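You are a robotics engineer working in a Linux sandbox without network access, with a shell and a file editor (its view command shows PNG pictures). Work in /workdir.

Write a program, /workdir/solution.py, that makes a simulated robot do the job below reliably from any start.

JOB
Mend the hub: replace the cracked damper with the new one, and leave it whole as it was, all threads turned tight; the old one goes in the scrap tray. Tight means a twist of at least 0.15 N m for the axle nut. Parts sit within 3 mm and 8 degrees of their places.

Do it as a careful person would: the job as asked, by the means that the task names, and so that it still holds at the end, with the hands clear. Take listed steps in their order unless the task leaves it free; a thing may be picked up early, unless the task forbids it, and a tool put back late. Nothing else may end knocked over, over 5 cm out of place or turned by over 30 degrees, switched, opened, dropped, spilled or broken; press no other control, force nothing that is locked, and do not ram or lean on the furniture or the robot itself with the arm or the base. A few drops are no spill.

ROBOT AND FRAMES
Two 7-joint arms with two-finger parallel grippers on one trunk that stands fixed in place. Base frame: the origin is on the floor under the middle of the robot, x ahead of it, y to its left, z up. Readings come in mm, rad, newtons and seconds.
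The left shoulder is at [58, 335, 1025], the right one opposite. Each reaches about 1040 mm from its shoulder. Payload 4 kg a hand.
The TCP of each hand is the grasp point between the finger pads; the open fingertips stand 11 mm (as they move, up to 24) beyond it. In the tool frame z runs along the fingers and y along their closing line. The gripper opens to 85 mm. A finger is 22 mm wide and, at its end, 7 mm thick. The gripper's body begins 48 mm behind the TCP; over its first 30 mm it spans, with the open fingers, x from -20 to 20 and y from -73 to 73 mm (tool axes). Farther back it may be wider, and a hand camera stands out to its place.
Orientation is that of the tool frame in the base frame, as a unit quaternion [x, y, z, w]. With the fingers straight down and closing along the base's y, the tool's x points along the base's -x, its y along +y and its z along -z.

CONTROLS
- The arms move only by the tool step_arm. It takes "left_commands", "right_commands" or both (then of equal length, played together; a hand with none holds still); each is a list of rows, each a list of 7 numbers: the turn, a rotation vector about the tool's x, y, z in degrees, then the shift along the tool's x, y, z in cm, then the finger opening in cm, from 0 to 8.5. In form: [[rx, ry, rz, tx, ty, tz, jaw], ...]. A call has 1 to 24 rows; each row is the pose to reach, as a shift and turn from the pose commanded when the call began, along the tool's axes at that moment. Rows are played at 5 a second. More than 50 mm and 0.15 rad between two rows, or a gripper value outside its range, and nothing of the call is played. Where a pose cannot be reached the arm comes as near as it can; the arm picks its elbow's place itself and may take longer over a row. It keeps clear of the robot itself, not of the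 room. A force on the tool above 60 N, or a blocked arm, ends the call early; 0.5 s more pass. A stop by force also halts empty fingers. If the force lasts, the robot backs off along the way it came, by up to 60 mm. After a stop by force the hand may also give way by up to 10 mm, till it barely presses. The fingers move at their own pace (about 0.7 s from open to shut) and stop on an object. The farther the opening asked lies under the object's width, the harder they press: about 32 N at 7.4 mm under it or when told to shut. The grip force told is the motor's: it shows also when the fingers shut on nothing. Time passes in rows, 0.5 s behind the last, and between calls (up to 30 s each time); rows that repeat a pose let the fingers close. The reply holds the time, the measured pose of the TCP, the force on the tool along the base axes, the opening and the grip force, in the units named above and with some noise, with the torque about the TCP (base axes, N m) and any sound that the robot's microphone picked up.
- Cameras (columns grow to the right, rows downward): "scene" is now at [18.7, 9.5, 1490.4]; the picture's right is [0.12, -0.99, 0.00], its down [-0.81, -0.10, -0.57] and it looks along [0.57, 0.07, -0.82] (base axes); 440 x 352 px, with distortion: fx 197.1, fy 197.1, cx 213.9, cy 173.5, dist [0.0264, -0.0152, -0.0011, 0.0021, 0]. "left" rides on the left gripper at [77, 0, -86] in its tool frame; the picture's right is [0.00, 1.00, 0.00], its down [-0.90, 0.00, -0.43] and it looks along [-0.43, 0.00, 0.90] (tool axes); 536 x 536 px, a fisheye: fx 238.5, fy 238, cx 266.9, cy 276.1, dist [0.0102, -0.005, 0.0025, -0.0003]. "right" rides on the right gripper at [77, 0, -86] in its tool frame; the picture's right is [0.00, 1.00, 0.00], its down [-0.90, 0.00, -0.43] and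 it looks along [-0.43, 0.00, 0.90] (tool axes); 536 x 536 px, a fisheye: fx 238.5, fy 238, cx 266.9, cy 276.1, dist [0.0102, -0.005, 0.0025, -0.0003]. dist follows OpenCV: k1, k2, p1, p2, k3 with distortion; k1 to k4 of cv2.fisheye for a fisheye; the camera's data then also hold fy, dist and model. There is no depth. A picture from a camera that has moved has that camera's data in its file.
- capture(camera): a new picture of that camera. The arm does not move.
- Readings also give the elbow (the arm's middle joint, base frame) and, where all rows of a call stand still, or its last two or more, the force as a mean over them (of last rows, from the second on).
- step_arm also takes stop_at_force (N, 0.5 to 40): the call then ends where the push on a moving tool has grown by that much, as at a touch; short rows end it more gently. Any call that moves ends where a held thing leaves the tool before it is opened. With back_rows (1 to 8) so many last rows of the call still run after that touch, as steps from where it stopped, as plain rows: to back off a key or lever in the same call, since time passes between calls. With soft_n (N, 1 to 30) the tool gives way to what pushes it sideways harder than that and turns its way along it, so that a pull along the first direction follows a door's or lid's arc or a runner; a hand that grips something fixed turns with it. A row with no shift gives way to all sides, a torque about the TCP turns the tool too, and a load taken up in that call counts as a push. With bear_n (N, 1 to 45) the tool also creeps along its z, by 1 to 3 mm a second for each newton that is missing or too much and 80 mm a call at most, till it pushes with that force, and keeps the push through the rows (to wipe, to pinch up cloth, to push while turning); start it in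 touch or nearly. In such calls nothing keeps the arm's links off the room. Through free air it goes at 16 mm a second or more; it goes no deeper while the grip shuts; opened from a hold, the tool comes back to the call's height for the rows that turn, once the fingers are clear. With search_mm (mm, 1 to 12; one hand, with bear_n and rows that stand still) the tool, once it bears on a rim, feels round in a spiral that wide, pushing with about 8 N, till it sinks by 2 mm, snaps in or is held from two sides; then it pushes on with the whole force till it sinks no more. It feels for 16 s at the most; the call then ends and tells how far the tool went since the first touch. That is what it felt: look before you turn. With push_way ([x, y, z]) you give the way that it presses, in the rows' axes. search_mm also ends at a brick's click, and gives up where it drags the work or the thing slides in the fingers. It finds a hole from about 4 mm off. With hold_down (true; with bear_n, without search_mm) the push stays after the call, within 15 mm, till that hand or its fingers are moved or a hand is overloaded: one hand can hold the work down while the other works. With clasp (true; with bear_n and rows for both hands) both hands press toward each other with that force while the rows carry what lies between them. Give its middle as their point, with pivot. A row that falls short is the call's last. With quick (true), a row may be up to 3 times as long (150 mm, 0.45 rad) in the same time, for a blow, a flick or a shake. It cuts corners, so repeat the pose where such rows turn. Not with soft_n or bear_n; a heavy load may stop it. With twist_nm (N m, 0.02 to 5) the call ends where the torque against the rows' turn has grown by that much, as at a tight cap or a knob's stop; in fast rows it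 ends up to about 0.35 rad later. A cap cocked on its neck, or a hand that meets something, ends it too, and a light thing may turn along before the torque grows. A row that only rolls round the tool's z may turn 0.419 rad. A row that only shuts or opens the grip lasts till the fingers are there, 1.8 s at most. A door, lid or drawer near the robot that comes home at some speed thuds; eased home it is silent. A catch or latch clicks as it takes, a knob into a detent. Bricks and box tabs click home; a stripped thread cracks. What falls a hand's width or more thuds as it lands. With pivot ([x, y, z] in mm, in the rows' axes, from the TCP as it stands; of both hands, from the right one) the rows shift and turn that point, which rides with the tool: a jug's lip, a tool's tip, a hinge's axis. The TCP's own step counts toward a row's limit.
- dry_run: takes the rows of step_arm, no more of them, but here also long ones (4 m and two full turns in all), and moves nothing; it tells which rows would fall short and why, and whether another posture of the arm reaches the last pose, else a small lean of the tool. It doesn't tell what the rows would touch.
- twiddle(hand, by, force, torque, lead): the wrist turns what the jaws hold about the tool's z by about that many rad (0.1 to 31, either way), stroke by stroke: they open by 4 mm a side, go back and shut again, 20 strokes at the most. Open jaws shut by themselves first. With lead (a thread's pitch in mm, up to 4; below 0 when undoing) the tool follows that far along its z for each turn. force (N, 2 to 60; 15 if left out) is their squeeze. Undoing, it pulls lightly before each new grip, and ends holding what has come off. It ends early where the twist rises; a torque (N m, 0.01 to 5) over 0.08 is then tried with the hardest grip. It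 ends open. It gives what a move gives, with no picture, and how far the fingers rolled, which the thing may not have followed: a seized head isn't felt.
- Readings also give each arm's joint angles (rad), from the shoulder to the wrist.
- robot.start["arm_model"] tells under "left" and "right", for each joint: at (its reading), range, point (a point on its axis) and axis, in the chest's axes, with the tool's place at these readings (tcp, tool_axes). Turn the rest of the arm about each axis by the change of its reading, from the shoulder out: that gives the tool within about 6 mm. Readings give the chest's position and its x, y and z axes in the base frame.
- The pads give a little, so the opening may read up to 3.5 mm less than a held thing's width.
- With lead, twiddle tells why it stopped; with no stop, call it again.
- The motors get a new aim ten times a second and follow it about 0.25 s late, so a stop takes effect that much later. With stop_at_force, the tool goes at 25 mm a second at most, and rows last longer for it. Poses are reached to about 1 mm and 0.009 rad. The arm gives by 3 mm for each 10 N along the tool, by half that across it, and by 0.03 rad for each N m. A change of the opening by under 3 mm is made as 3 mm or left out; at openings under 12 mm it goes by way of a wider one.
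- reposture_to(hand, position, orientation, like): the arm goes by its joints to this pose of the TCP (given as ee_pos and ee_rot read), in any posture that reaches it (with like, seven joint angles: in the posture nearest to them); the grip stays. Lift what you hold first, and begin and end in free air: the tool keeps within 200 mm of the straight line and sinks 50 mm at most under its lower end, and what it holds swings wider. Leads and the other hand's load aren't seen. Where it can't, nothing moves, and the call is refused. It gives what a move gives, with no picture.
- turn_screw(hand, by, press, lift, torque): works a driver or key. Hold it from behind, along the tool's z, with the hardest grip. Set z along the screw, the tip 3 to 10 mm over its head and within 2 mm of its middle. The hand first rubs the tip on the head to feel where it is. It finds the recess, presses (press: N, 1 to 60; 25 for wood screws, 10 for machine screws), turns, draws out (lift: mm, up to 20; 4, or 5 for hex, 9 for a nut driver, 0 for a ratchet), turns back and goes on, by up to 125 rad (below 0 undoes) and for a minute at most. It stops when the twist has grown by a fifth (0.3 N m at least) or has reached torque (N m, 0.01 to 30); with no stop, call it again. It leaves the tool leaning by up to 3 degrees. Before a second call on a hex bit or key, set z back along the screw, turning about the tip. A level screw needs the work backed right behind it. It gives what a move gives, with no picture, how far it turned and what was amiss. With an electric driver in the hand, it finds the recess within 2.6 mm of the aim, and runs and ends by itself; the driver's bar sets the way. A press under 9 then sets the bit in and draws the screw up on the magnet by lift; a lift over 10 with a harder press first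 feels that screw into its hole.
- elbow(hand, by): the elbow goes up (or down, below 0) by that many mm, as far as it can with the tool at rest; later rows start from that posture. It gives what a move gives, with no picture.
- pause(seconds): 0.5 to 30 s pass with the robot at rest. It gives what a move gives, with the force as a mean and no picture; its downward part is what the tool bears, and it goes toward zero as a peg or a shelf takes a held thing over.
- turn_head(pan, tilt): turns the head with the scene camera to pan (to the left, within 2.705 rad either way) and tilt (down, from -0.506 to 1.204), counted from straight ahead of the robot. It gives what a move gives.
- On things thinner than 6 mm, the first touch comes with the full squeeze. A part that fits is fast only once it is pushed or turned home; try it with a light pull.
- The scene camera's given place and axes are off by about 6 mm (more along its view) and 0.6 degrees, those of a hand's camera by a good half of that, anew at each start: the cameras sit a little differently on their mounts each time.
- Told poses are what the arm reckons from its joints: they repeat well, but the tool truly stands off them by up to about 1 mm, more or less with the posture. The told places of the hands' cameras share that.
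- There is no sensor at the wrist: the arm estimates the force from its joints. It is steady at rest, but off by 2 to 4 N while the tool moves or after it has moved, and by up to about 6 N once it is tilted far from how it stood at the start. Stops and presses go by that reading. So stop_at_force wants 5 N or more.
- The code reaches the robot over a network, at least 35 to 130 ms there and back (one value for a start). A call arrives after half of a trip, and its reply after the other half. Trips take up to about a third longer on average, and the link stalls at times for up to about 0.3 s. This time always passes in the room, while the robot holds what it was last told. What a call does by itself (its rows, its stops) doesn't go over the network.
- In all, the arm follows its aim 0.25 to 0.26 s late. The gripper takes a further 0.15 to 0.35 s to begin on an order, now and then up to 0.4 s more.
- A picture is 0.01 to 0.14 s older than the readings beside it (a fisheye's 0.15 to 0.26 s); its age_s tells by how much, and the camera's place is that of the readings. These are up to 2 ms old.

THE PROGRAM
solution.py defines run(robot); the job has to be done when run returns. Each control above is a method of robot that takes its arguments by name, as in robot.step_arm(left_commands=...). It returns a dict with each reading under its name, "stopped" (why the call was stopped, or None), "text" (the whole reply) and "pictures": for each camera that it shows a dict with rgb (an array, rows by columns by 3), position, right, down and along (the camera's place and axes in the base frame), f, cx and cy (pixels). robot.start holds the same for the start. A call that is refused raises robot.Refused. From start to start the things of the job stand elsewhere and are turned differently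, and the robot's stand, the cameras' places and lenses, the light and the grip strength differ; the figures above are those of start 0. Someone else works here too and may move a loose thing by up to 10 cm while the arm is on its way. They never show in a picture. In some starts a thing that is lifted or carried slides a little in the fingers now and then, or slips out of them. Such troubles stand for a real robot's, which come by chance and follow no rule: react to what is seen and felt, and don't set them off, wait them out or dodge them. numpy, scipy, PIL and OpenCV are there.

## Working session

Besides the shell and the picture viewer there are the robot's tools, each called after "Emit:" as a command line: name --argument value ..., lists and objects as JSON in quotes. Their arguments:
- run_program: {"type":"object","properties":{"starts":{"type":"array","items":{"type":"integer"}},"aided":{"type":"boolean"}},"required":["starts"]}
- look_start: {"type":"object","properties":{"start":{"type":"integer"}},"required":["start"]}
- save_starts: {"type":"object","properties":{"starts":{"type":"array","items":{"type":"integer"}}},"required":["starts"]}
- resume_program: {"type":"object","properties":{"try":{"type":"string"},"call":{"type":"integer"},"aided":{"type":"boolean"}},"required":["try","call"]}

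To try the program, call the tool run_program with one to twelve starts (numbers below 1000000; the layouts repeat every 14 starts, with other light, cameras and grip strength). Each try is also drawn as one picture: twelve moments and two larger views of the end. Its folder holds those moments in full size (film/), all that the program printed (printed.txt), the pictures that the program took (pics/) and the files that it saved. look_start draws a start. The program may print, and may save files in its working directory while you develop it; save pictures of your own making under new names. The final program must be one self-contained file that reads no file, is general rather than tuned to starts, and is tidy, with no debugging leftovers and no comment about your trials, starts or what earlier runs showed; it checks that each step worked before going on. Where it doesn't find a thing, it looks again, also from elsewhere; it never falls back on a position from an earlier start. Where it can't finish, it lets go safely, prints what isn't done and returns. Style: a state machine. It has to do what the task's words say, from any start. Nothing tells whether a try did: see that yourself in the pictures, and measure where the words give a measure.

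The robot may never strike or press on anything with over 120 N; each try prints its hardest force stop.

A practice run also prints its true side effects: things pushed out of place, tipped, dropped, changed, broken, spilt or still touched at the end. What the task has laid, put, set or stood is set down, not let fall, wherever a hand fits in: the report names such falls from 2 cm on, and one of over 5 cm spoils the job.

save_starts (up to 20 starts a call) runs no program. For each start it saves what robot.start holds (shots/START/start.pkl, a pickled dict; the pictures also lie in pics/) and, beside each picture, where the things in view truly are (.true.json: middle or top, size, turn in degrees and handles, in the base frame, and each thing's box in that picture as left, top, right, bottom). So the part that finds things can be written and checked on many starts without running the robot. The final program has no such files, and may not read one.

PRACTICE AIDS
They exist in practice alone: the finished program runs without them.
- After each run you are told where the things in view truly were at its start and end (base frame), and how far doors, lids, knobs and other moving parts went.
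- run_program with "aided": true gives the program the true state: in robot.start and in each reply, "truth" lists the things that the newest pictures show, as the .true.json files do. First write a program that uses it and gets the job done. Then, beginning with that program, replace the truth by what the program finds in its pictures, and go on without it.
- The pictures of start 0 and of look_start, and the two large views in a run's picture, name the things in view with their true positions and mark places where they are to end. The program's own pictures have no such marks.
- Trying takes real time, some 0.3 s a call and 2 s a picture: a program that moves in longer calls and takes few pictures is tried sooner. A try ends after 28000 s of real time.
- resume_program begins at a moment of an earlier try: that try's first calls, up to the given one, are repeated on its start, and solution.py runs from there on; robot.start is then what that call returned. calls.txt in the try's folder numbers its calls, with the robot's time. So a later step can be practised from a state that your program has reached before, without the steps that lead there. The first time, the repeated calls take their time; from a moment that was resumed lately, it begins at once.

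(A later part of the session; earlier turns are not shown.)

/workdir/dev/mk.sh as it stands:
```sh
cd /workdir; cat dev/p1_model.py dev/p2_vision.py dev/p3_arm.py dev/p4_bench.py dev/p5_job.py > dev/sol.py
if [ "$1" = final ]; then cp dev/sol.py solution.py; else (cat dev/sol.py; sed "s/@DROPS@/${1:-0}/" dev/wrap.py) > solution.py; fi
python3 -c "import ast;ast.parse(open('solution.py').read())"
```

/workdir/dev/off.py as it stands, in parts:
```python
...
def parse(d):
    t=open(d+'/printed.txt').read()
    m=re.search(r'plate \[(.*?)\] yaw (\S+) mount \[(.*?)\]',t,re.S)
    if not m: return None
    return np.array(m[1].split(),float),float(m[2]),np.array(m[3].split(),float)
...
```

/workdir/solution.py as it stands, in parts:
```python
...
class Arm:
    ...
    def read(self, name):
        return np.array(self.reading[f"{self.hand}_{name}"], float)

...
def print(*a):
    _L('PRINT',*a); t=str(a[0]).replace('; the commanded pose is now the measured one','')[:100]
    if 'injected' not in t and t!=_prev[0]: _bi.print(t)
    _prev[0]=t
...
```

```bash
cd /workdir; sed -n 1,330p dev/p5_job.py
```

```text
# ---------------------------------------------------------------- the job

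class Job:
    """The state machine. Each state is a method that returns the next one, or None at the end."""

    def __init__(self, robot):
        self.robot = robot
        self.arms = [Arm(robot, hand) for hand in ("left", "right")]
        self.bench = None
        self.views = [View(picture) for picture in robot.start["pictures"].values()]
        self.part = None            # the part that the present state works on
        self.held = None            # the part in the fingers
        self.askew = None           # (its pose, the hand's pose) if it was not taken in the working grip
        self.aside = 0.0            # how far it sits off the TCP, along the tool's x
        self.misfit = False         # it would not go home in this grip
        self.lost = {}              # for each missing part, where it was last known to be
        self.hub_yaw = None         # the hand's yaw for work on the axle
        self.carrier_yaw = None     # the carrier's yaw as it was found
        self.grip_yaw = {}          # the hand's yaw when it set each part down
        self.shunned = []           # spots where a part could not be set down
        self.missed = []            # places and yaws of grips that failed
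        self.nut_turns = 0.0        # how far the nut stands off its seat, in turns
        self.nut_tight = self.finished = False
        self.troubles = self.head_turns = 0

    def run(self):
        state = self.find_hub
        for _ in range(MAX_STATES):
            try:
                state = state()
            except Exception as trouble:
                print(f"{state.__name__}: {trouble}")
                self.troubles += 1
                state = self.recover if self.troubles <= MAX_TROUBLES else None
            if state is None:
                break
        self.leave()

    # -- helpers: moving

    def travel_height(self):
        hang = FINGER_REACH + 8.0
        if self.held:
            hang = self.held.hang + (0.7 * self.held.radius + 5.0 if self.askew else 0.0)
        return self.bench.origin[2] + AXLE_TOP + hang + 10.0

    def rise(self):
        """Straight up, as far as the arm's reach allows, to where the hand clears the axle."""
        arm, z = self.arm, self.travel_height()
        for height in (min(z, arm.ceiling()), z):
            if arm.aim[2] < height - 1.0:
                point = arm.within_reach(at_height(arm.aim, height), arm.yaw, arm.lean)
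                arm.move(point, step=12.0 if self.held else 30.0)

    def travel(self, point, yaw, jaw=None, lean=0.0):
        """Up, across above everything with the fingers down, into the lean and down to the point."""
        arm = self.arm
        if arm.spare_reach(point, yaw, lean) < -0.5:
            raise Trouble("that place is out of reach")
        self.rise()
        if arm.lean:
            arm.move(arm.within_reach(arm.aim), lean=0.0, step=15.0)
        over = at_height(point, max(point[2], self.travel_height()))
        arm.move(arm.within_reach(over), yaw, 0.0, jaw, step=25.0 if self.held else 35.0)
        if lean:
            arm.move(arm.within_reach(over, yaw, lean), lean=lean, step=15.0)
        if np.linalg.norm(arm.aim - point) > 1.0:
            arm.move(point, step=20.0)

    def carry(self, point, yaw):
        """Bring the held part over this point, keeping it low so that it would not fall far."""
        arm = self.arm
        if arm.lean:
            self.travel(arm.within_reach(at_height(point, self.travel_height())), yaw)
        poses = arm.line(at_height(point, arm.aim[2]), yaw, 0.0, step=18.0)
        needs = np.array([self.bench.carry_height(tcp, axes, self.held) for tcp, axes in poses])
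        needs = np.minimum(np.maximum.accumulate(needs), np.maximum.accumulate(needs[::-1])[::-1])
        apart = np.abs(np.subtract.outer(*[np.arange(len(poses))] * 2))
        heights = (needs - 30.0 * np.maximum(apart - 1, 0)).max(1)
        arm.move(at_height(arm.aim, heights[0]), step=12.0)
        arm.follow([(at_height(tcp, z), axes) for (tcp, axes), z in zip(poses, heights)])

    def look_round(self, place=None):
        """Three pictures from above a place (the axle, if none), with the wrist turned between them."""
        arm, bench, views = self.arm, self.bench, []
        point = at_height(bench.origin if place is None else place, self.travel_height())
        point = arm.within_reach(point + heading(bench.yaw) * min(0.0, bench.leaflet_distance(point) - 85.0))
        side = 1.0 if arm.wrist_angle(point, arm.yaw) > 0 else -1.0
        for wrist in (110.0 * side, 0.0, -110.0 * side):
            self.travel(point, arm.yaw_for_wrist(point, wrist), None if self.held else WIDE_OPEN)
            views.append(arm.look(PAST_CARRIER if self.held is CARRIER else PAST_FINGERS))
        return views

    def stand_aside(self, arm):
        wrist = np.clip(arm.wrist_angle(arm.aim, arm.yaw), -130.0, 130.0)
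        arm.move(arm.home, arm.yaw_for_wrist(arm.home, wrist), 0.0)

    # -- helpers: planning

    def merit(self, tcp, yaw, lean, part):
        """How good a pose of the hand is, by the room round it and the wrist's ease; and that room."""
        gap = self.bench.hand_clearance(tcp, hand_axes(yaw, lean), part)
        strain = self.arm.strain(tcp, yaw)
        return min(gap, 15.0) - 0.02 * strain - max(0.0, strain - 135.0), gap

    def roomiest_yaw(self, tcp, yaws, part):
        return max(yaws, key=lambda yaw: self.merit(tcp, yaw, 0.0, part))

    def seat_yaw(self, part):
        """On a damper the jaws close along the ring, which keeps the hand off the axle."""
        if part in (OLD, NEW):
            inward = self.bench.pocket + 180.0
            return inward if self.arm.strain(self.bench.seat(part), inward) < 125.0 else self.bench.pocket
        return self.hub_yaw

    def parking_spot(self, part, keep_clear):
        """The roomiest place on the mat for a part that the hand reaches with its fingers down."""
        points, gap, inset = self.bench.free_spots(part, keep_clear)
        spare = self.arm.spare_reach(points + (PLATE_TOP + part.hang) * UP)
        if not (spare >= 0).any():
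            self.shunned = []
            raise Trouble(f"there is no room for the {part.name}")
        merit = np.minimum(gap, 25.0) + 0.15 * np.minimum(inset, 40.0) + 0.1 * np.minimum(spare, 50.0)
        merit -= 0.01 * level_distance(points, self.bench.origin)
        return points[np.where(spare >= 0, merit, -np.inf).argmax()]

    def room_for_carrier(self, part):
        """The spots to keep clear when this part is set down."""
        if part is not CARRIER and CARRIER in self.bench.fitted and NEW not in self.bench.fitted:
            return self.shunned + [(self.parking_spot(CARRIER, self.shunned), CARRIER.radius)]
        return self.shunned

    @staticmethod
    def righting(pose, yaw, lean):
        """For a grip at this yaw and lean: the lean that rights the part most, and the tilt that is left."""
        axis, period = pose.axes[:, 2], 180.0 if pose.part.reversible else 360.0
        if abs(axis @ heading(yaw + 90.0)) > 0.5:
            return lean, pose.tilt
        tip = np.degrees(np.arctan2(axis @ heading(yaw), axis[2])) % period
        finals = [(np.clip(5.0 * round((lean - t) / 5.0), LEAST_LEAN / 2, MOST_LEAN), t) for t in (tip, tip - period)]
        return min(((final, abs(t + final - lean)) for final, t in finals), key=lambda option: option[1])

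    def missed_yaws(self, point):
        return [yaw for place, yaw in self.missed if level_distance(place, point) < 10.0]

    def awkward_grip(self, pose):
        """The best way to take a part as it lies: the TCP's place, the yaw and the lean; or None."""
        part, options = pose.part, []
        step = 15.0 if min(pose.tilt, 180.0 - pose.tilt) < 9.0 else 90.0 if part.reversible and pose.tilt > 70.0 else 180.0
        # The fingertips stop just short of what the part rests on, or of the carrier's plate.
        up, room = (pose.axes[:, 2], part.waist - CARRIER_PLATE) if part is CARRIER else (UP, part.depth(pose.tilt))
        missed = self.missed_yaws(pose.centre)
        for turn, lean, aside in grid(np.arange(0.0, 360.0, step), np.arange(LEAST_LEAN, 41.0, 5.0), (-5, 0, 5)):
            yaw = pose.toward + turn
            axes = hand_axes(yaw, lean)
            slant = axes[:, 0] @ up
            bite = min((room - 1.5 - FINGER_HALF * abs(slant) + aside * slant) / max(-axes[:, 2] @ up, 0.1), 8.0)
            tcp = pose.centre + axes @ [aside, 0.0, bite - fingertip_reach(part.width)]
            if bite > -1.5 and self.arm.spare_reach(tcp + 25.0 * UP, yaw, lean) > 0:
                final, left = self.righting(pose, yaw, lean)
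                merit, gap = self.merit(tcp, yaw, lean, part)
                cost = (0.15 * max(left - 15.0, 0.0) + 0.04 * (abs(lean) + abs(final)) + 0.2 * abs(aside)
                        + 8.0 * sum(abs(wrap(yaw - other, 180.0)) < 25.0 for other in missed))
                options += [(min(merit, 6.0) + min(bite, 4.0) - cost, tcp, yaw, lean)] if gap > -1.0 else []
        return max(options, key=lambda option: option[0])[1:] if options else None

    # -- helpers: gripping

    def grasp(self, part, tcp, top, slack=2.5):
        """From above the part, whose top is at this height: sink round it, shut the jaws and lift it."""
        arm = self.arm
        arm.move(at_height(tcp, min(arm.aim[2], top + FINGER_REACH + 5.0)), step=20.0)
        if arm.feel_down(tcp[2], step=2.5) > tcp[2] + slack:
            raise Trouble(f"the fingers came down on something at the {part.name}")
        arm.set_jaws(0.0)
        if not (arm.gripping and part.width - 5.5 < arm.width < part.width + 9.0):
            raise Trouble(f"the jaws did not shut on the {part.name}")
        self.aside = (tcp - arm.position) @ arm.axes[:, 0]
        self.lift(part)

    def lift(self, part):
        arm = self.arm
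        self.held = part
        self.bench.fitted.discard(part)
        self.bench.loose.pop(part, None)
        arm.move(arm.aim + 20.0 * UP, step=5.0)
        if not arm.gripping:
            raise Trouble(f"the {part.name} did not come along")

    def let_go(self):
        """Open the jaws; the part counts as lost until it is seen or felt in its place."""
        part = self.held
        self.lost[part] = self.arm.position
        self.held, self.askew, self.misfit = None, None, False
        self.arm.set_jaws(part.opening)

    def lose(self, part):
        if part in self.bench.loose:
            self.lost[part] = self.bench.loose.pop(part).centre

    def note(self, pose):
        self.bench.loose[pose.part] = pose
        self.lost.pop(pose.part, None)

    def see_standing(self, view, part, foot, span):
        """The pose of a part that should stand near `foot`, from a close look; None if it does not."""
        if part is not CARRIER:
            pose = self.bench.refine(Pose.standing(part, foot), [view], (span, span, 0))
            centre = pose.centre + RIM_BIAS * heading(self.arm.yaw)
            return replace(pose, centre=centre) if pose.score > 0.8 * FAINT_FIT else None
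        plate, yaw, score = fit_sprocket(view, foot + CARRIER_PLATE * UP, (span, span, 0), np.arange(0.0, 45.0, 3.0))
        pose = Pose.standing(part, plate - CARRIER_PLATE * UP)
        return replace(pose, toward=bolt_yaw(view, plate, yaw), score=score) if score > HOLES_FIT else None

    def set_down(self, foot):
        """From above: stand the held part here and look at it. The picture; None if something is in the way."""
        arm, part = self.arm, self.held
        tcp = foot + part.hang * UP
        arm.move(tcp + CARRY_HEIGHT * UP, step=20.0)
        if arm.feel_down(tcp[2] + 11.0, step=4.0) > tcp[2] + 13.0 or arm.feel_down(tcp[2] - 5.0) > tcp[2] + 8.0:
            return None
        self.grip_yaw[part], doubtful = arm.yaw, self.misfit
        self.let_go()
        arm.move(arm.within_reach(tcp + LOOK_HEIGHT * UP), step=15.0)
        view = arm.look(BETWEEN_FINGERS)
        pose = self.see_standing(view, part, foot, 8.0)
        if pose and not doubtful:
            self.note(pose)
        return view

    def reach_nut(self):
        """Bring the fingers round the nut, at the height that its turns have brought it to."""
        arm = self.arm
        lift = THREAD_PITCH * np.clip(self.nut_turns, 0.0, THREAD_TURNS)
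        tcp = self.bench.seat(NUT) + (NUT.hang - 0.5 + lift) * UP
        if np.linalg.norm(arm.aim - tcp) < 10.0:
            arm.move(tcp)
            return
        self.travel(tcp + 20.0 * UP, self.hub_yaw, NUT.opening)
        if arm.feel_down(tcp[2], step=2.5) > tcp[2] + 2.5:
            raise Trouble("the fingers came down on something at the nut")

    # -- states: finding things

    def find_hub(self):
        for guess in hub_candidates(self.views):
            arm, other = sorted(self.arms, key=lambda a: level_distance(guess, a.shoulder))
            self.arm = arm
            self.stand_aside(other)
            arm.take_posture(arm.home)
            stand = guess - 80.0 * heading(bearing(guess - arm.shoulder))
            stand = arm.within_reach(at_height(stand, BENCH_GUESS + 330.0))
            arm.move(stand, arm.yaw_for_wrist(stand), jaw=WIDE_OPEN)
            overview = arm.look()
            for middle in hub_candidates([overview]):
                plate, yaw, score = fit_sprocket(overview, middle, (12, 12, 12), np.arange(0.0, 45.0, 3.0))
                if score > FAINT_FIT:
                    self.bench, self.views = Bench(plate - PLATE_TOP * UP, yaw), [overview]
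                    return self.measure_hub
        return self.look_elsewhere

    def look_elsewhere(self):
        pans = (0.0, 0.8, -0.8)
        if self.head_turns == len(pans):
            return None
        for arm in self.arms:
            self.stand_aside(arm)
        self.robot.turn_head(pan=pans[self.head_turns], tilt=0.9)
        self.head_turns += 1
        self.views = [View(self.robot.capture(camera=name)["pictures"][name]) for name in ("scene", "left", "right")]
        return self.find_hub

    def measure_hub(self):
        """Fix the hub's place and the camera's mount from all round, and the height by touch."""
        arm, bench = self.arm, self.bench
        views = self.look_round() + self.views
        sightings = []
        for view in views:
            plate, yaw, _ = fit_sprocket(view, bench.above(PLATE_TOP), (14, 14, 8), [bench.yaw])
            sightings += sight_holes(view, plate, yaw)
        if len(sightings) < 16:
            raise Trouble("the sprocket's holes do not show well")
        _, plate, yaw, _ = calibrate(sightings, bench.above(PLATE_TOP), bench.yaw, 20.0)
        yaws = bolt_yaw(views[1], plate, yaw) + 90.0 * np.arange(4)
        self.hub_yaw = self.carrier_yaw = min(yaws, key=lambda y: arm.strain(plate, y))

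        top = plate[2] - PLATE_TOP + AXLE_TOP + FINGER_REACH
        arm.move(at_height(plate, top + 18.0), self.hub_yaw, jaw=0.0)
        touched = arm.feel_down(top - 20.0)
        arm.move(at_height(plate, touched + 18.0))
        if touched < top - 17.0:
            raise Trouble("the axle was not felt")
        arm.mount, plate, _, misfit = calibrate(sightings, plate + (touched - top) * UP, yaw, 0.05)
        if misfit > 1.0:
            raise Trouble("the views of the hub disagree")
        bench.origin, bench.yaw = plate - PLATE_TOP * UP, self.hub_yaw
        bench.measure_mat(views)
        self.lost[NEW] = bench.origin
        self.take_stock(views)
        return self.choose

    def take_stock(self, views):
        """Bring the places of the tray and the loose parts up to date, and go after the lost ones."""
        bench = self.bench
        bench.find_tray(views)
        for part, pose in list(bench.loose.items()):
            if 0.0 < bench.refine(pose, views, (3, 3, 0), (1.0,)).score < FAINT_FIT / 2:
                self.lose(part)
        for part in sorted(self.lost, key=lambda p: -p.radius):
            for guess in bench.guesses(part, views)[:3]:
                pose = bench.pose_near(part, self.look_round(guess.centre), guess.centre, 8.0)
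                if pose.score > CLEAR_FIT:
                    self.note(pose)
                    break

    def survey(self):
        """Look for what is missing: first where it was, then from all over the mat."""
        bench = self.bench
        corners = bench.origin + grid(*np.transpose([bench.low + 60.0, bench.high - 60.0])) @ frame(bench.yaw).T
        for place in [*self.lost.values(), bench.origin, *corners]:
            self.take_stock(self.look_round(place))
            if bench.tray and not self.lost:
                return self.choose
        self.troubles += MAX_TROUBLES // 2
        raise Trouble(f"not found: {', '.join(part.name for part in self.lost) or 'scrap tray'}")

    def find_cracked(self):
        """With the carrier off: which of the four dampers is the brown, cracked one."""
        arm, bench = self.arm, self.bench
```

```bash
cd /workdir; sed -n 331,640p dev/p5_job.py
```

```text
        self.travel(at_height(bench.origin, self.travel_height()), self.hub_yaw, jaw=WIDE_OPEN)
        view = arm.look()
        stump = replace(OLD, body=((OLD.radius, HUB_FACE - OLD.seat, OLD.height),))
        dampers = []
        for direction in self.carrier_yaw + 45.0 + 90.0 * np.arange(4):
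            foot = bench.above(OLD.seat) + POCKET_RING * heading(direction)
            points, tangents = Pose.standing(stump, foot).outline(view.eye)
            foot = foot + best_shift(lambda s: view.edge_score(points, tangents, s), (3, 3, 0))[0]
            red = np.median(view.colours(circle(foot + OLD.height * UP, 11.0)[0])[:, 1])
            dampers.append((red, wrap(bearing(foot - bench.origin) - direction), direction))
        dampers.sort()
        if dampers[-1][0] - dampers[-2][0] < 0.08:
            self.hub_yaw = min((self.hub_yaw - 90.0, self.hub_yaw + 90.0), key=lambda y: arm.strain(bench.origin, y))
            raise Trouble("no damper stands out as the cracked one")
        turn = float(np.median([d[1] for d in dampers]))
        self.carrier_yaw += turn
        bench.pocket = dampers[-1][2] + turn
        return self.choose

    # -- states: handling

    def choose(self):
        """The next step, from where the parts are."""
        bench = self.bench
        if self.askew:
            return self.stand_up
        if self.lost or bench.tray is None:
            return self.survey
        strays = [part for part, pose in bench.loose.items() if not (part is OLD and bench.scrapped)
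                  and (pose.tilt or pose.bottom > bench.origin[2] + 2.0)]
        if NEW in bench.fitted and bench.scrapped:
            wanted = next((part for part in STACK if part not in bench.fitted), None)
        elif OLD in bench.fitted:
            wanted = next((part for part in STACK[::-1] if part in bench.fitted), OLD)
        else:
            wanted = NEW if bench.scrapped else OLD
        self.part = self.held or next(iter(strays), wanted)
        if self.held:
            if self.held is not wanted or self.misfit or strays or OLD in bench.fitted:
                return self.park
            return self.scrap if wanted is OLD else self.fit
        if self.part is None:
            return self.check if self.nut_tight else self.tighten
        if self.part in bench.loose:
            return self.rescue if bench.loose[self.part].tilt else self.fetch
        if self.part is OLD and bench.pocket is None:
            return self.find_cracked
        return self.undo_nut if self.part is NUT else self.take_off

    def undo_nut(self):
        for attempt in range(MAX_ROUNDS):
            self.reach_nut()
            stop, turns = self.arm.twiddle(-1, 0.6 + 0.2 * attempt)
            self.nut_turns += turns
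            if "come off" in stop:
                self.aside = 0.0
                self.lift(NUT)
                return self.choose
        raise Trouble("the nut does not come off")

    def take_off(self):
        part, bench = self.part, self.bench
        if part is CARRIER:
            self.take_stock(self.look_round())
        foot = bench.seat(part)
        self.travel(at_height(foot, self.travel_height()), self.seat_yaw(part), part.opening)
        self.grasp(part, foot + part.hang * UP, foot[2] + part.height)
        return self.choose

    def park(self):
        """Set the held part down on a free spot of the mat."""
        part = self.held
        spot = self.parking_spot(part, self.room_for_carrier(part))
        yaws = [self.hub_yaw] if part is CARRIER else self.hub_yaw + np.arange(0.0, 360.0, 15.0)
        yaw = self.roomiest_yaw(spot + part.hang * UP, yaws, part)
        self.carry(spot, yaw)
        if self.set_down(spot):
            return self.choose
        self.shunned.append((spot, 10.0))
        return self.survey

    def fetch(self):
        """Look closely at a part that stands upright, and pick it up in the working grip."""
        arm, bench, part = self.arm, self.bench, self.part
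        foot = bench.loose[part].foot
        tcp = foot + part.hang * UP
        on_axle = level_distance(foot, bench.origin) < 4.0
        period = 360.0 if part is CARRIER or on_axle else 60.0 if part is NUT else 15.0
        yaws = (self.hub_yaw if on_axle else self.grip_yaw.get(part, self.hub_yaw)) + np.arange(0.0, 360.0, period)
        yaw = self.roomiest_yaw(tcp, yaws, part)
        cramped = not on_axle and bench.hand_clearance(tcp, hand_axes(yaw), part) < 0.0
        if cramped or arm.spare_reach(tcp + 25.0 * UP) < 0.0 or len(self.missed_yaws(foot)) > 1:
            return self.rescue
        self.travel(arm.within_reach(tcp + LOOK_HEIGHT * UP), yaw, part.opening)
        pose = self.see_standing(arm.look(BETWEEN_FINGERS), part, foot, 12.0)
        if pose is None:
            self.missed.append((foot, yaw))
            self.lose(part)
            return self.choose
        self.note(pose)
        if level_distance(pose.foot, foot) > 6.0:
            return self.fetch
        if part is CARRIER:
            arm.move(yaw=arm.yaw + wrap(pose.toward - arm.yaw, 90.0))
        foot = at_height(bench.origin, foot[2]) if on_axle else pose.foot
        self.grasp(part, foot + part.hang * UP, foot[2] + part.height)
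        return self.choose

    def rescue(self):
        """Pick up a part that is tipped over, hemmed in or far off, or else what lies in its way."""
        arm, bench = self.arm, self.bench
        for part in [self.part, *bench.neighbours(bench.loose[self.part])]:
            pose = bench.loose[part]
            grip = self.awkward_grip(pose)
            if grip:
                break
        else:
            return self.drag
        self.part, (tcp, yaw, lean) = part, grip
        self.travel(tcp + 25.0 * UP + max(0.0, min(35.0, arm.spare_reach(tcp + 25.0 * UP, yaw, lean))) * UP,
                    yaw, part.opening, lean)
        self.askew = (pose, tcp, yaw, lean)
        self.missed.append((pose.centre, yaw))
        self.grasp(part, tcp, pose.centre[2] + min(part.radius, 20.0), slack=7.0)
        self.missed.pop()
        return self.choose

    def drag(self):
        """Where the jaws cannot get round a part, lay the shut fingers on it and draw it into the open."""
        arm, bench, part = self.arm, self.bench, self.part
        pose = bench.loose[part]
        top = at_height(pose.centre, pose.centre[2] + part.depth(180.0 - pose.tilt) + FINGER_REACH)
        ways = pose.centre + heading(np.arange(0.0, 360.0, 15.0))[:, None] * np.array([[5.0], [15.0], [30.0]])
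        room = np.minimum(bench.clearance(ways, part, above=pose.bottom + 3.0), bench.leaflet_distance(ways))
        merit = np.minimum(room, 40.0).mean(1) - 0.05 * level_distance(ways[:, -1], arm.shoulder)
        pull = ways[merit.argmax(), -1] - pose.centre
        self.travel(top + 15.0 * UP, self.roomiest_yaw(top, bearing(pull) + 90.0 * np.arange(4), part), 0.0)
        self.lose(part)
        if arm.feel_down(top[2] - 8.0) > top[2] - 6.0:
            arm.play(arm.line(arm.aim + pull, arm.yaw, 0.0, step=3.0), bear_n=5.0)
            arm.resync()
        return self.choose

    def stand_up(self):
        """Set a part that is held askew down on the mat, as nearly upright as the hand can lean."""
        arm, bench, part = self.arm, self.bench, self.held
        pose, gripped, yaw, lean = self.askew
        final, tilt = self.righting(pose, yaw, lean)
        offset = (gripped - pose.centre) @ hand_axes(yaw, lean)
        tips = (offset + fingertips(part.width)) @ hand_axes(0.0, final).T
        height = max(part.depth(tilt), -tips[:, 2].min())
        options = []
        for spot, gap, inset in list(zip(*bench.free_spots(part, self.room_for_carrier(part))))[::7]:
            if arm.spare_reach(spot + (PLATE_TOP + part.hang) * UP) > 0:
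                inward = bearing(arm.shoulder - spot)
                for swing in (-90.0, -60.0, 60.0, 90.0) if abs(final) > 30.0 else (-90.0, -45.0, 0.0, 45.0, 90.0):
                    tcp = spot + height * UP + hand_axes(inward + swing, final) @ offset
                    roomy = min(bench.hand_clearance(tcp, hand_axes(inward + swing, final), part), 20.0)
                    spare = arm.spare_reach(np.array([tcp, at_height(tcp, self.travel_height())]),
                                            inward + swing, final).min()
                    merit = roomy + 0.3 * min(gap, 30.0) + 0.3 * min(inset, 50.0) - 0.03 * abs(spare - 170.0)
                    options += [(merit, tcp, inward + swing)] if roomy > 2.0 and spare > 0 else []
        if not options:
            self.shunned = []
            raise Trouble(f"there is no room to stand the {part.name} up")
        _, tcp, yaw = max(options, key=lambda option: option[0])
        self.travel(tcp + 35.0 * UP, yaw, lean=final)
        if arm.feel_down(tcp[2] - 3.0) > tcp[2] + 14.0:
            self.shunned.append((tcp, 25.0))
            raise Trouble(f"the {part.name} met something above the mat")
        self.let_go()
        return self.choose

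    def scrap(self):
        """Stand the cracked damper in the middle of the tray."""
        bench = self.bench
        middle, along = bench.tray
        tcp = middle + (TRAY_FLOOR + OLD.hang) * UP
        yaw = self.roomiest_yaw(tcp, along + 90.0 * np.arange(4), OLD)
        self.carry(middle, yaw)
        view = self.set_down(middle + TRAY_FLOOR * UP)
        if not (view and bench.tray_floor_shows(view)):
            bench.tray = None
        return self.choose

    def fit(self):
        """Lower the held part onto the axle, or into the pocket, till it is home."""
        arm, bench, part = self.arm, self.bench, self.held
        seat = bench.seat(part) + (THREAD_PITCH * THREAD_TURNS if part is NUT else 0.0) * UP
        mouth = bench.origin[2] + {NEW: HUB_FACE, CARRIER: AXLE_TOP - 14.0}.get(part, AXLE_TOP)
        self.carry(seat, self.seat_yaw(part))
        self.misfit = True
        offset, turn = self.see_carrier_held() if part is CARRIER else (self.aside * arm.axes[:, 0], 0.0)
        tcp = seat + part.hang * UP - frame(turn) @ offset
        entry = mouth + tcp[2] - seat[2]
        arm.move(at_height(tcp, min(arm.aim[2], entry + 16.0)), arm.yaw + turn, step=20.0)
        z = arm.feel_down(entry - 6.0)
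        if z > entry - 3.0:
            z = arm.feel_for_hole(5.0)
        if tcp[2] + 22.0 < z < entry - 3.0:
            arm.feel_down(tcp[2] + 20.0, step=4.0)
        z = arm.feel_down(tcp[2] - 4.0)
        if tcp[2] + 8.0 < z < entry - 3.0:
            # It has caught on the axle's shoulder, or the carrier's pins stand on the dampers.
            if part is CARRIER and z < tcp[2] + 22.0:
                arm.wiggle()
            else:
                arm.feel_for_hole(2.0)
            z = arm.feel_down(tcp[2] - 4.0)
        if z > tcp[2] + (5.0 if part is NUT else 8.0):
            raise Trouble(f"the {part.name} stopped {z - tcp[2]:.0f} mm short of its seat")
        if part is not NUT:
            self.let_go()
            return self.feel_seat
        self.held, self.misfit, self.nut_turns = None, False, THREAD_TURNS
        bench.fitted.add(NUT)
        return self.choose

    def see_carrier_held(self):
        """The carrier's offset in the fingers, and the turn that brings its pins over the dampers."""
        arm = self.arm
        plate = arm.position + (CARRIER_PLATE - CARRIER.hang) * UP
        yaws = arm.yaw + np.arange(-21.0, 22.0, 3.0)
        seen, yaw, score = fit_sprocket(arm.look(), plate, (8, 8, 8), yaws, facing=arm.yaw + 180.0)
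        if score < CLEAR_FIT:
            raise Trouble("the sprocket does not show in the fingers")
        return seen - plate, wrap(self.carrier_yaw - yaw, 90.0)

    def feel_seat(self):
        """Touch the top of the part just fitted, to feel that it is there and fully down."""
        arm, part = self.arm, self.part
        top = self.bench.seat(part)[2] + part.height + FINGER_REACH
        arm.move(at_height(arm.aim, top + 11.0), step=10.0)
        arm.set_jaws(2 * AXLE_RADIUS + 5.0)
        proud = arm.feel_down(top - 5.0) - top
        arm.move(at_height(arm.aim, top + 11.0))
        if abs(proud) > 2.0:
            raise Trouble(f"the {part.name} is felt {proud:+.0f} mm off its seat")
        del self.lost[part]
        self.bench.fitted.add(part)
        return self.choose

    def tighten(self):
        """Run the nut down; it is tight when the twist rises after the thread's full length."""
        for _ in range(MAX_ROUNDS):
            self.reach_nut()
            stop, turns = self.arm.twiddle(1, NUT_TORQUE)
            self.nut_turns -= turns
            if "torque" in stop:
                self.nut_tight = self.nut_turns < 1.0
                return self.choose if self.nut_tight else self.undo_nut
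            if self.nut_turns < -THREAD_TURNS / 2:
                break
        self.bench.fitted.discard(NUT)
        self.lost[NUT] = self.bench.origin
        raise Trouble("the nut turns without getting tight")

    def check(self):
        """Let go of the nut, and see once more that the cracked damper is in the tray."""
        self.arm.set_jaws(NUT.opening)
        self.take_stock(self.look_round())
        self.finished = self.bench.scrapped
        return None if self.finished else self.choose

    def recover(self):
        """After a trouble: free the fingers, get clear, and doubt the part that was being handled."""
        arm = self.arm
        if self.bench is None or self.bench.white is None:
            return self.look_elsewhere
        if self.held and not arm.gripping:
            self.let_go()
        if not self.held and self.part:
            self.askew = None
            arm.set_jaws(max(self.part.opening, arm.width))
            self.lose(self.part)
        self.rise()
        return self.choose

    def leave(self):
        """Set down what is still held, take the hand away and say how things stand."""
        for step in (self.unload, self.rise, lambda: self.stand_aside(self.arm)) if self.bench else ():
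            try:
                step()
            except Exception as trouble:
                print(f"leaving: {trouble}")
        if self.finished:
            print("The hub is mended.")
            return
        bench = self.bench or Bench(np.zeros(3), 0.0)
        undone = [f"the {part.name} is not fitted" for part in (NEW, *STACK) if part not in bench.fitted]
        undone += ["the nut is not tightened"] * (not self.nut_tight)
        undone += ["the cracked damper is not in the tray"] * (not bench.scrapped)
        print(f"Not done: {'; '.join(undone) or 'the last look at the work'}.")

    def unload(self):
        arm = self.arm
        if self.held and arm.gripping:
            spot = self.parking_spot(self.held, ())
            self.travel(spot + (CARRY_HEIGHT + self.held.hang + self.held.radius) * UP, arm.yaw)
            arm.feel_down(spot[2] + FINGER_REACH - 5.0, step=3.0)
        self.held = None
        arm.set_jaws(max(arm.width + 12.0 * arm.gripping, NUT.opening))


def run(robot):
    Job(robot).run()
```

```bash
cd /workdir; sh dev/mk.sh final; python3 - <<'E'
import ast,re,collections
src=open('solution.py').read()
t=ast.parse(src)
names=collections.Counter()
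for n in ast.walk(t):
    if isinstance(n,ast.Name) and isinstance(n.ctx,ast.Load): names[n.id]+=1
    if isinstance(n,ast.Attribute) and isinstance(n.ctx,ast.Load): names[n.attr]+=1
defs=[]
for n in ast.walk(t):
    if isinstance(n,(ast.FunctionDef,ast.ClassDef)): defs.append((n.name,n.lineno))
    if isinstance(n,ast.Name) and isinstance(n.ctx,ast.Store): defs.append((n.id,n.lineno))
    if isinstance(n,ast.Attribute) and isinstance(n.ctx,ast.Store): defs.append((n.attr,n.lineno))
    if isinstance(n,ast.alias): defs.append((n.asname or n.name,0))
print("unused:",sorted({d for d in defs if not names[d[0]] and d[0]!='_' and not d[0].startswith('__')}))
# per-function unused locals / args
for f in ast.walk(t):
    if isinstance(f,ast.FunctionDef):
        loads={n.id for n in ast.walk(f) if isinstance(n,ast.Name) and isinstance(n.ctx,ast.Load)}
        stores={n.id for n in ast.walk(f) if isinstance(n,ast.Name) and isinstance(n.ctx,ast.Store)}|{a.arg for a in f.args.args}
        u=stores-loads-{'_','self'}
        if u: print(f.name,f.lineno,u)
import builtins
alld={d[0] for d in defs}|{a.arg for n in ast.walk(t) if isinstance(n,(ast.FunctionDef,ast.Lambda)) for a in n.args.args+([n.args.vararg] if n.args.vararg else [])+([n.args.kwarg] if n.args.kwarg else [])}|set(dir(builtins))|{n.name for n in ast.walk(t) if isinstance(n,ast.ExceptHandler)}
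print("undefined:",{n.id for n in ast.walk(t) if isinstance(n,ast.Name) and n.id not in alld})
for i,l in enumerate(src.split('\n'),1):
    if len(l)>120: print(i,len(l),l.strip()[:80])
print(re.findall(r'open\(|pickle|truth|import .*',src))
print(len(src.split('\n')))
E
grep -n "print(" solution.py
```

```text
unused: []
undefined: set()
1084 123 step = 15.0 if min(pose.tilt, 180.0 - pose.tilt) < 9.0 else 90.0 if part.reversi
['import dataclass, replace', 'import cv2', 'import numpy as np', 'import least_squares', 'import Rotation']
1571
967:                print(f"{state.__name__}: {trouble}")
1549:                print(f"leaving: {trouble}")
1551:            print("The hub is mended.")
1557:        print(f"Not done: {'; '.join(undone) or 'the last look at the work'}.")
```

```bash
cd /workdir; python3 - <<'E'
p='dev/p5_job.py'
s=open(p).read()
old="""        step = 15.0 if min(pose.tilt, 180.0 - pose.tilt) < 9.0 else 90.0 if part.reversible and pose.tilt > 70.0 else 180.0
"""
new="""        level = min(pose.tilt, 180.0 - pose.tilt) < 9.0
        step = 15.0 if level else 90.0 if part.reversible and pose.tilt > 70.0 else 180.0
"""
assert s.count(old)==1
s=s.replace(old,new)
old='''        """From above: stand the held part here and look at it. The picture; None if something is in the way."""
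'''
new='''        """From above, stand the held part here; a close view of it, or None if something is in the way."""
'''
assert s.count(old)==1
s=s.replace(old,new)
open(p,'w').write(s)
E
sh dev/mk.sh final; tail -5 solution.py; awk 'length>120' solution.py | wc -l; cp solution.py dev/final_v1.py
```

```text
        arm.set_jaws(max(arm.width + 12.0 * arm.gripping, NUT.opening))


def run(robot):
    Job(robot).run()
0
```

Emit:
run_program --starts '[136,137,138,139,140,141,142,143,144,145,146,147]' --aided false

```text
start 136: the program ran to its end; ended at 822 s after 223 calls; force stops 0; side effects: none; picture: runs/024_start136/film.png
truly, at the start (base frame, mm): damper middle [636.0, -190.0, 752.0], turned -27.0 degrees; sprocket carrier middle [627.0, -12.0, 809.0], turned -45.0 degrees; dust shield middle [627.0, -12.0, 835.0], turned -45.0 degrees; axle spacer middle [627.0, -12.0, 850.0], turned -45.0 degrees; axle nut middle [627.0, -12.0, 866.0], turned -45.0 degrees; scrap tray top [543.0, 74.0, 744.0], turned 24.0 degrees; scrap tray middle [543.0, 74.0, 753.0], turned 24.0 degrees; leaflet middle [785.0, 113.0, 873.0], turned -48.0 degrees
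truly, at the end (base frame, mm): damper middle [594.0, -12.0, 790.0], turned -56.0 degrees; damper middle [627.0, -45.0, 790.0], turned -45.0 degrees; sprocket carrier middle [627.0, -12.0, 809.0], turned -45.0 degrees; dust shield middle [628.0, -12.0, 835.0], turned -46.0 degrees; axle spacer middle [627.0, -12.0, 850.0], turned -44.0 degrees; axle nut middle [627.0, -12.0, 866.0], turned -75.0 degrees; cracked damper middle [545.0, 75.0, 756.0], turned 68.0 degrees; scrap tray top [544.0, 75.0, 744.0], turned 24.0 degrees
The hub is mended.

start 137: the program ran to its end; ended at 778 s after 224 calls; force stops 0; side effects: none; picture: runs/024_start137/film.png
truly, at the start (base frame, mm): damper middle [468.0, 411.0, 752.0], turned 50.0 degrees; sprocket carrier middle [452.0, 585.0, 809.0], turned 0.0 degrees; dust shield middle [452.0, 585.0, 835.0], turned 0.0 degrees; axle spacer middle [452.0, 585.0, 850.0], turned 0.0 degrees; axle nut middle [452.0, 585.0, 866.0], turned 0.0 degrees; scrap tray top [326.0, 495.0, 744.0], turned 15.0 degrees; scrap tray middle [326.0, 495.0, 753.0], turned 15.0 degrees
truly, at the end (base frame, mm): sprocket carrier middle [452.0, 586.0, 809.0], turned 0.0 degrees; dust shield middle [452.0, 586.0, 835.0], turned 0.0 degrees; axle spacer middle [452.0, 586.0, 850.0], turned 0.0 degrees; axle nut middle [452.0, 585.0, 866.0], turned 90.0 degrees; cracked damper middle [327.0, 497.0, 756.0], turned 60.0 degrees; scrap tray top [326.0, 495.0, 744.0], turned 15.0 degrees; scrap tray middle [326.0, 495.0, 753.0], turned 15.0 degrees
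The hub is mended.

start 138: the program ran to its end; ended at 47 s after 34 calls; force stops 0; side effects: none; picture: runs/024_start138/film.png
truly, at the start (base frame, mm): damper middle [504.0, -54.0, 752.0], turned 29.0 degrees; sprocket carrier middle [592.0, 94.0, 809.0], turned -45.0 degrees; dust shield middle [592.0, 94.0, 835.0], turned -45.0 degrees; axle spacer middle [592.0, 94.0, 850.0], turned -45.0 degrees; axle nut middle [592.0, 94.0, 866.0], turned -45.0 degrees; scrap tray top [423.0, 50.0, 744.0], turned 26.0 degrees; scrap tray middle [423.0, 50.0, 753.0], turned 26.0 degrees; leaflet middle [737.0, 223.0, 873.0], turned -43.0 degrees
truly, at the end (base frame, mm): damper middle [504.0, -54.0, 752.0], turned 29.0 degrees; sprocket carrier middle [592.0, 94.0, 809.0], turned -45.0 degrees; dust shield middle [592.0, 94.0, 835.0], turned -45.0 degrees; axle spacer middle [592.0, 94.0, 850.0], turned -45.0 degrees; axle nut middle [592.0, 94.0, 866.0], turned -45.0 degrees; cracked damper middle [559.0, 94.0, 790.0], turned -45.0 degrees; scrap tray top [423.0, 50.0, 744.0], turned 26.0 degrees; leaflet middle [737.0, 223.0, 873.0], turned -43.0 degrees; scrap tray middle [423.0, 50.0, 753.0], turned 26.0 degrees
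Not done: the new damper is not fitted; the nut is not tightened; the cracked damper is not in the tray.

start 139: the program ran to its end; ended at 798 s after 221 calls; force stops 0; side effects: none; picture: runs/024_start139/film.png
truly, at the start (base frame, mm): damper middle [487.0, -214.0, 752.0], turned 45.0 degrees; sprocket carrier middle [556.0, -12.0, 809.0], turned -45.0 degrees; dust shield middle [556.0, -12.0, 835.0], turned -45.0 degrees; axle spacer middle [556.0, -12.0, 850.0], turned -45.0 degrees; axle nut middle [556.0, -12.0, 866.0], turned -45.0 degrees; scrap tray top [400.0, -19.0, 744.0], turned 121.0 degrees; scrap tray middle [400.0, -19.0, 753.0], turned 121.0 degrees
truly, at the end (base frame, mm): damper middle [523.0, -12.0, 790.0], turned 15.0 degrees; sprocket carrier middle [556.0, -12.0, 809.0], turned -45.0 degrees; dust shield middle [557.0, -12.0, 835.0], turned -45.0 degrees; axle spacer middle [557.0, -12.0, 850.0], turned -39.0 degrees; axle nut middle [556.0, -12.0, 866.0], turned -73.0 degrees; cracked damper middle [401.0, -17.0, 756.0], turned -14.0 degrees; scrap tray top [401.0, -18.0, 744.0], turned 121.0 degrees
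The hub is mended.

start 140: the program ran to its end; ended at 810 s after 222 calls; force stops 0; side effects: none; picture: runs/024_start140/film.png
truly, at the start (base frame, mm): damper middle [526.0, 91.0, 752.0], turned -132.0 degrees; sprocket carrier middle [627.0, -12.0, 809.0], turned -45.0 degrees; dust shield middle [627.0, -12.0, 835.0], turned -45.0 degrees; axle nut middle [627.0, -12.0, 866.0], turned -45.0 degrees; scrap tray top [497.0, -68.0, 744.0], turned 79.0 degrees; scrap tray middle [497.0, -68.0, 753.0], turned 79.0 degrees; leaflet middle [765.0, 119.0, 873.0], turned -47.0 degrees
truly, at the end (base frame, mm): damper middle [594.0, -12.0, 790.0], turned -176.0 degrees; damper middle [627.0, -45.0, 790.0], turned -45.0 degrees; sprocket carrier middle [627.0, -12.0, 809.0], turned -45.0 degrees; dust shield middle [628.0, -12.0, 835.0], turned -45.0 degrees; axle spacer middle [627.0, -12.0, 850.0], turned -45.0 degrees; axle nut middle [627.0, -12.0, 866.0], turned -75.0 degrees; cracked damper middle [500.0, -65.0, 756.0], turned -56.0 degrees; scrap tray top [499.0, -67.0, 744.0], turned 79.0 degrees
The hub is mended.

start 141: the program ran to its end; ended at 817 s after 223 calls; force stops 0; side effects: none; picture: runs/024_start141/film.png
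truly, at the start (base frame, mm): damper middle [558.0, 145.0, 752.0], turned -80.0 degrees; sprocket carrier middle [663.0, 23.0, 809.0], turned -45.0 degrees; dust shield middle [663.0, 23.0, 835.0], turned -45.0 degrees; axle nut middle [663.0, 23.0, 866.0], turned -45.0 degrees; scrap tray top [513.0, -18.0, 744.0], turned 65.0 degrees; scrap tray middle [513.0, -18.0, 753.0], turned 65.0 degrees
truly, at the end (base frame, mm): sprocket carrier middle [663.0, 23.0, 809.0], turned -45.0 degrees; dust shield middle [663.0, 23.0, 835.0], turned -45.0 degrees; axle spacer middle [663.0, 23.0, 850.0], turned -45.0 degrees; axle nut middle [663.0, 23.0, 866.0], turned -77.0 degrees; cracked damper middle [515.0, -19.0, 756.0], turned -71.0 degrees; scrap tray top [513.0, -19.0, 744.0], turned 65.0 degrees
The hub is mended.

start 142: the program ran to its end; ended at 788 s after 223 calls; force stops 0; side effects: none; picture: runs/024_start142/film.png
truly, at the start (base frame, mm): damper middle [600.0, -24.0, 752.0], turned 86.0 degrees; sprocket carrier middle [663.0, 94.0, 809.0], turned -45.0 degrees; dust shield middle [663.0, 94.0, 835.0], turned -45.0 degrees; axle spacer middle [663.0, 94.0, 850.0], turned -45.0 degrees; axle nut middle [663.0, 94.0, 866.0], turned -45.0 degrees; scrap tray top [516.0, 58.0, 744.0], turned 133.0 degrees; scrap tray middle [516.0, 58.0, 753.0], turned 133.0 degrees
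truly, at the end (base frame, mm): sprocket carrier middle [662.0, 94.0, 809.0], turned -46.0 degrees; dust shield middle [663.0, 93.0, 835.0], turned -45.0 degrees; axle spacer middle [662.0, 94.0, 850.0], turned -45.0 degrees; axle nut middle [663.0, 94.0, 866.0], turned 106.0 degrees; cracked damper middle [519.0, 58.0, 756.0], turned -2.0 degrees; scrap tray top [517.0, 57.0, 744.0], turned 133.0 degrees
The hub is mended.

start 143: the program ran to its end; ended at 802 s after 223 calls; force stops 0; side effects: none; picture: runs/024_start143/film.png
truly, at the start (base frame, mm): damper middle [689.0, 7.0, 752.0], turned -107.0 degrees; sprocket carrier middle [663.0, 165.0, 809.0], turned -45.0 degrees; dust shield middle [663.0, 165.0, 835.0], turned -45.0 degrees; axle spacer middle [663.0, 165.0, 850.0], turned -45.0 degrees; axle nut middle [663.0, 165.0, 866.0], turned -45.0 degrees; scrap tray top [533.0, 93.0, 744.0], turned -5.0 degrees; scrap tray middle [533.0, 93.0, 753.0], turned -5.0 degrees; leaflet middle [817.0, 297.0, 873.0], turned -43.0 degrees
truly, at the end (base frame, mm): sprocket carrier middle [663.0, 165.0, 809.0], turned -46.0 degrees; dust shield middle [663.0, 164.0, 835.0], turned -37.0 degrees; axle spacer middle [663.0, 165.0, 850.0], turned -46.0 degrees; axle nut middle [663.0, 165.0, 866.0], turned 104.0 degrees; cracked damper middle [535.0, 93.0, 756.0], turned -133.0 degrees; scrap tray top [534.0, 93.0, 744.0], turned -5.0 degrees
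The hub is mended.

start 144: the program ran to its end; ended at 810 s after 229 calls; force stops 0; side effects: none; picture: runs/024_start144/film.png
truly, at the start (base frame, mm): damper middle [500.0, -110.0, 752.0], turned -64.0 degrees; sprocket carrier middle [592.0, -47.0, 809.0], turned -45.0 degrees; dust shield middle [592.0, -47.0, 835.0], turned -45.0 degrees; axle spacer middle [592.0, -47.0, 850.0], turned -45.0 degrees; axle nut middle [592.0, -47.0, 866.0], turned -45.0 degrees; scrap tray top [455.0, -5.0, 744.0], turned 45.0 degrees; scrap tray middle [455.0, -5.0, 753.0], turned 45.0 degrees
truly, at the end (base frame, mm): damper middle [559.0, -48.0, 790.0], turned -63.0 degrees; sprocket carrier middle [591.0, -48.0, 809.0], turned -45.0 degrees; dust shield middle [592.0, -47.0, 835.0], turned -45.0 degrees; axle spacer middle [592.0, -47.0, 850.0], turned -53.0 degrees; axle nut middle [592.0, -47.0, 866.0], turned -74.0 degrees; cracked damper middle [456.0, -7.0, 756.0], turned -90.0 degrees; scrap tray top [456.0, -5.0, 744.0], turned 45.0 degrees
park: stopped in row 12 (right hand): the held thing left the tool; the commanded pose is now the measured one
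The hub is mended.

start 145: the program ran to its end; ended at 813 s after 226 calls; force stops 0; side effects: none; picture: runs/024_start145/film.png
truly, at the start (base frame, mm): damper middle [520.0, -24.0, 752.0], turned 35.0 degrees; sprocket carrier middle [627.0, -83.0, 809.0], turned -45.0 degrees; dust shield middle [627.0, -83.0, 835.0], turned -45.0 degrees; axle spacer middle [627.0, -83.0, 850.0], turned -45.0 degrees; axle nut middle [627.0, -83.0, 866.0], turned -45.0 degrees; scrap tray top [690.0, -221.0, 744.0], turned -127.0 degrees; scrap tray middle [690.0, -221.0, 753.0], turned -127.0 degrees; leaflet middle [773.0, 63.0, 873.0], turned -45.0 degrees
truly, at the end (base frame, mm): damper middle [594.0, -83.0, 790.0], turned 18.0 degrees; sprocket carrier middle [628.0, -83.0, 809.0], turned -46.0 degrees; dust shield middle [628.0, -83.0, 835.0], turned -60.0 degrees; axle spacer middle [628.0, -83.0, 850.0], turned -46.0 degrees; axle nut middle [627.0, -83.0, 866.0], turned -77.0 degrees; cracked damper middle [692.0, -219.0, 756.0], turned -83.0 degrees; scrap tray top [692.0, -221.0, 744.0], turned -127.0 degrees
The hub is mended.

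start 146: the program ran to its end; ended at 847 s after 241 calls; force stops 0; side effects: none; picture: runs/024_start146/film.png
truly, at the start (base frame, mm): damper middle [518.0, -68.0, 752.0], turned -170.0 degrees; sprocket carrier middle [663.0, -48.0, 809.0], turned -45.0 degrees; dust shield middle [663.0, -48.0, 835.0], turned -45.0 degrees; axle spacer middle [663.0, -48.0, 850.0], turned -45.0 degrees; axle nut middle [663.0, -48.0, 866.0], turned -45.0 degrees; scrap tray top [579.0, 50.0, 744.0], turned -171.0 degrees; scrap tray middle [579.0, 50.0, 753.0], turned -171.0 degrees
truly, at the end (base frame, mm): damper middle [629.0, -47.0, 790.0], turned 146.0 degrees; sprocket carrier middle [662.0, -47.0, 809.0], turned -45.0 degrees; dust shield middle [662.0, -47.0, 835.0], turned -35.0 degrees; axle spacer middle [663.0, -47.0, 850.0], turned -57.0 degrees; axle nut middle [663.0, -48.0, 866.0], turned -74.0 degrees; cracked damper middle [581.0, 52.0, 756.0], turned 46.0 degrees; scrap tray top [580.0, 51.0, 744.0], turned -171.0 degrees
The hub is mended.

start 147: the program ran to its end; ended at 813 s after 223 calls; force stops 0; side effects: none; picture: runs/024_start147/film.png
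truly, at the start (base frame, mm): damper middle [576.0, -25.0, 752.0], turned -105.0 degrees; sprocket carrier middle [698.0, -83.0, 809.0], turned -45.0 degrees; dust shield middle [698.0, -83.0, 835.0], turned -45.0 degrees; axle spacer middle [698.0, -83.0, 850.0], turned -45.0 degrees; axle nut middle [698.0, -83.0, 866.0], turned -45.0 degrees; scrap tray top [615.0, -217.0, 744.0], turned -4.0 degrees; scrap tray middle [615.0, -217.0, 753.0], turned -4.0 degrees
truly, at the end (base frame, mm): damper middle [665.0, -83.0, 790.0], turned -149.0 degrees; sprocket carrier middle [698.0, -83.0, 809.0], turned -45.0 degrees; dust shield middle [698.0, -83.0, 835.0], turned -45.0 degrees; axle spacer middle [698.0, -83.0, 850.0], turned -45.0 degrees; axle nut middle [698.0, -83.0, 866.0], turned -73.0 degrees; cracked damper middle [617.0, -218.0, 756.0], turned 40.0 degrees; scrap tray top [616.0, -216.0, 744.0], turned -4.0 degrees
The hub is mended.
```

```bash
cd /workdir; ls runs/024_start138 runs/024_start138/pics | head -80; cut -c1-220 runs/024_start138/calls.txt; cat runs/024_start138/printed.txt
```

```text
runs/024_start138:
calls.txt
film
film.png
pics
printed.txt
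solution.py

runs/024_start138/pics:
000_left.json
000_left.png
000_right.json
000_right.png
000_scene.json
000_scene.png
005_left.json
005_left.png
010_scene.json
010_scene.png
011_left.json
011_left.png
012_right.json
012_right.png
017_left.json
017_left.png
022_scene.json
022_scene.png
023_left.json
023_left.png
024_right.json
024_right.png
029_left.json
029_left.png
034_scene.json
034_scene.png
035_left.json
035_left.png
036_right.json
036_right.png
041_left.json
041_left.png
1 2.7 s step_arm
2 10.8 s reposture_to
3 13.6 s step_arm
4 13.6 s capture
5 16.3 s step_arm
6 17.5 s step_arm
7 18.6 s turn_head
8 18.7 s capture
9 18.8 s capture
10 18.9 s capture
11 20.0 s step_arm
12 21.4 s reposture_to
13 24.2 s step_arm
14 24.3 s capture
15 26.9 s step_arm
16 27.9 s step_arm
17 29.5 s turn_head
18 29.6 s capture
19 29.7 s capture
20 29.8 s capture
21 30.8 s step_arm
22 32.2 s reposture_to
23 35.1 s step_arm
24 35.2 s capture
25 38.1 s step_arm
26 39.0 s step_arm
27 41.2 s turn_head
28 41.3 s capture
29 41.4 s capture
30 41.5 s capture
31 42.5 s step_arm
32 43.9 s reposture_to
33 46.6 s step_arm
34 46.7 s capture
Not done: the new damper is not fitted; the nut is not tightened; the cracked damper is not in the tray.
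```

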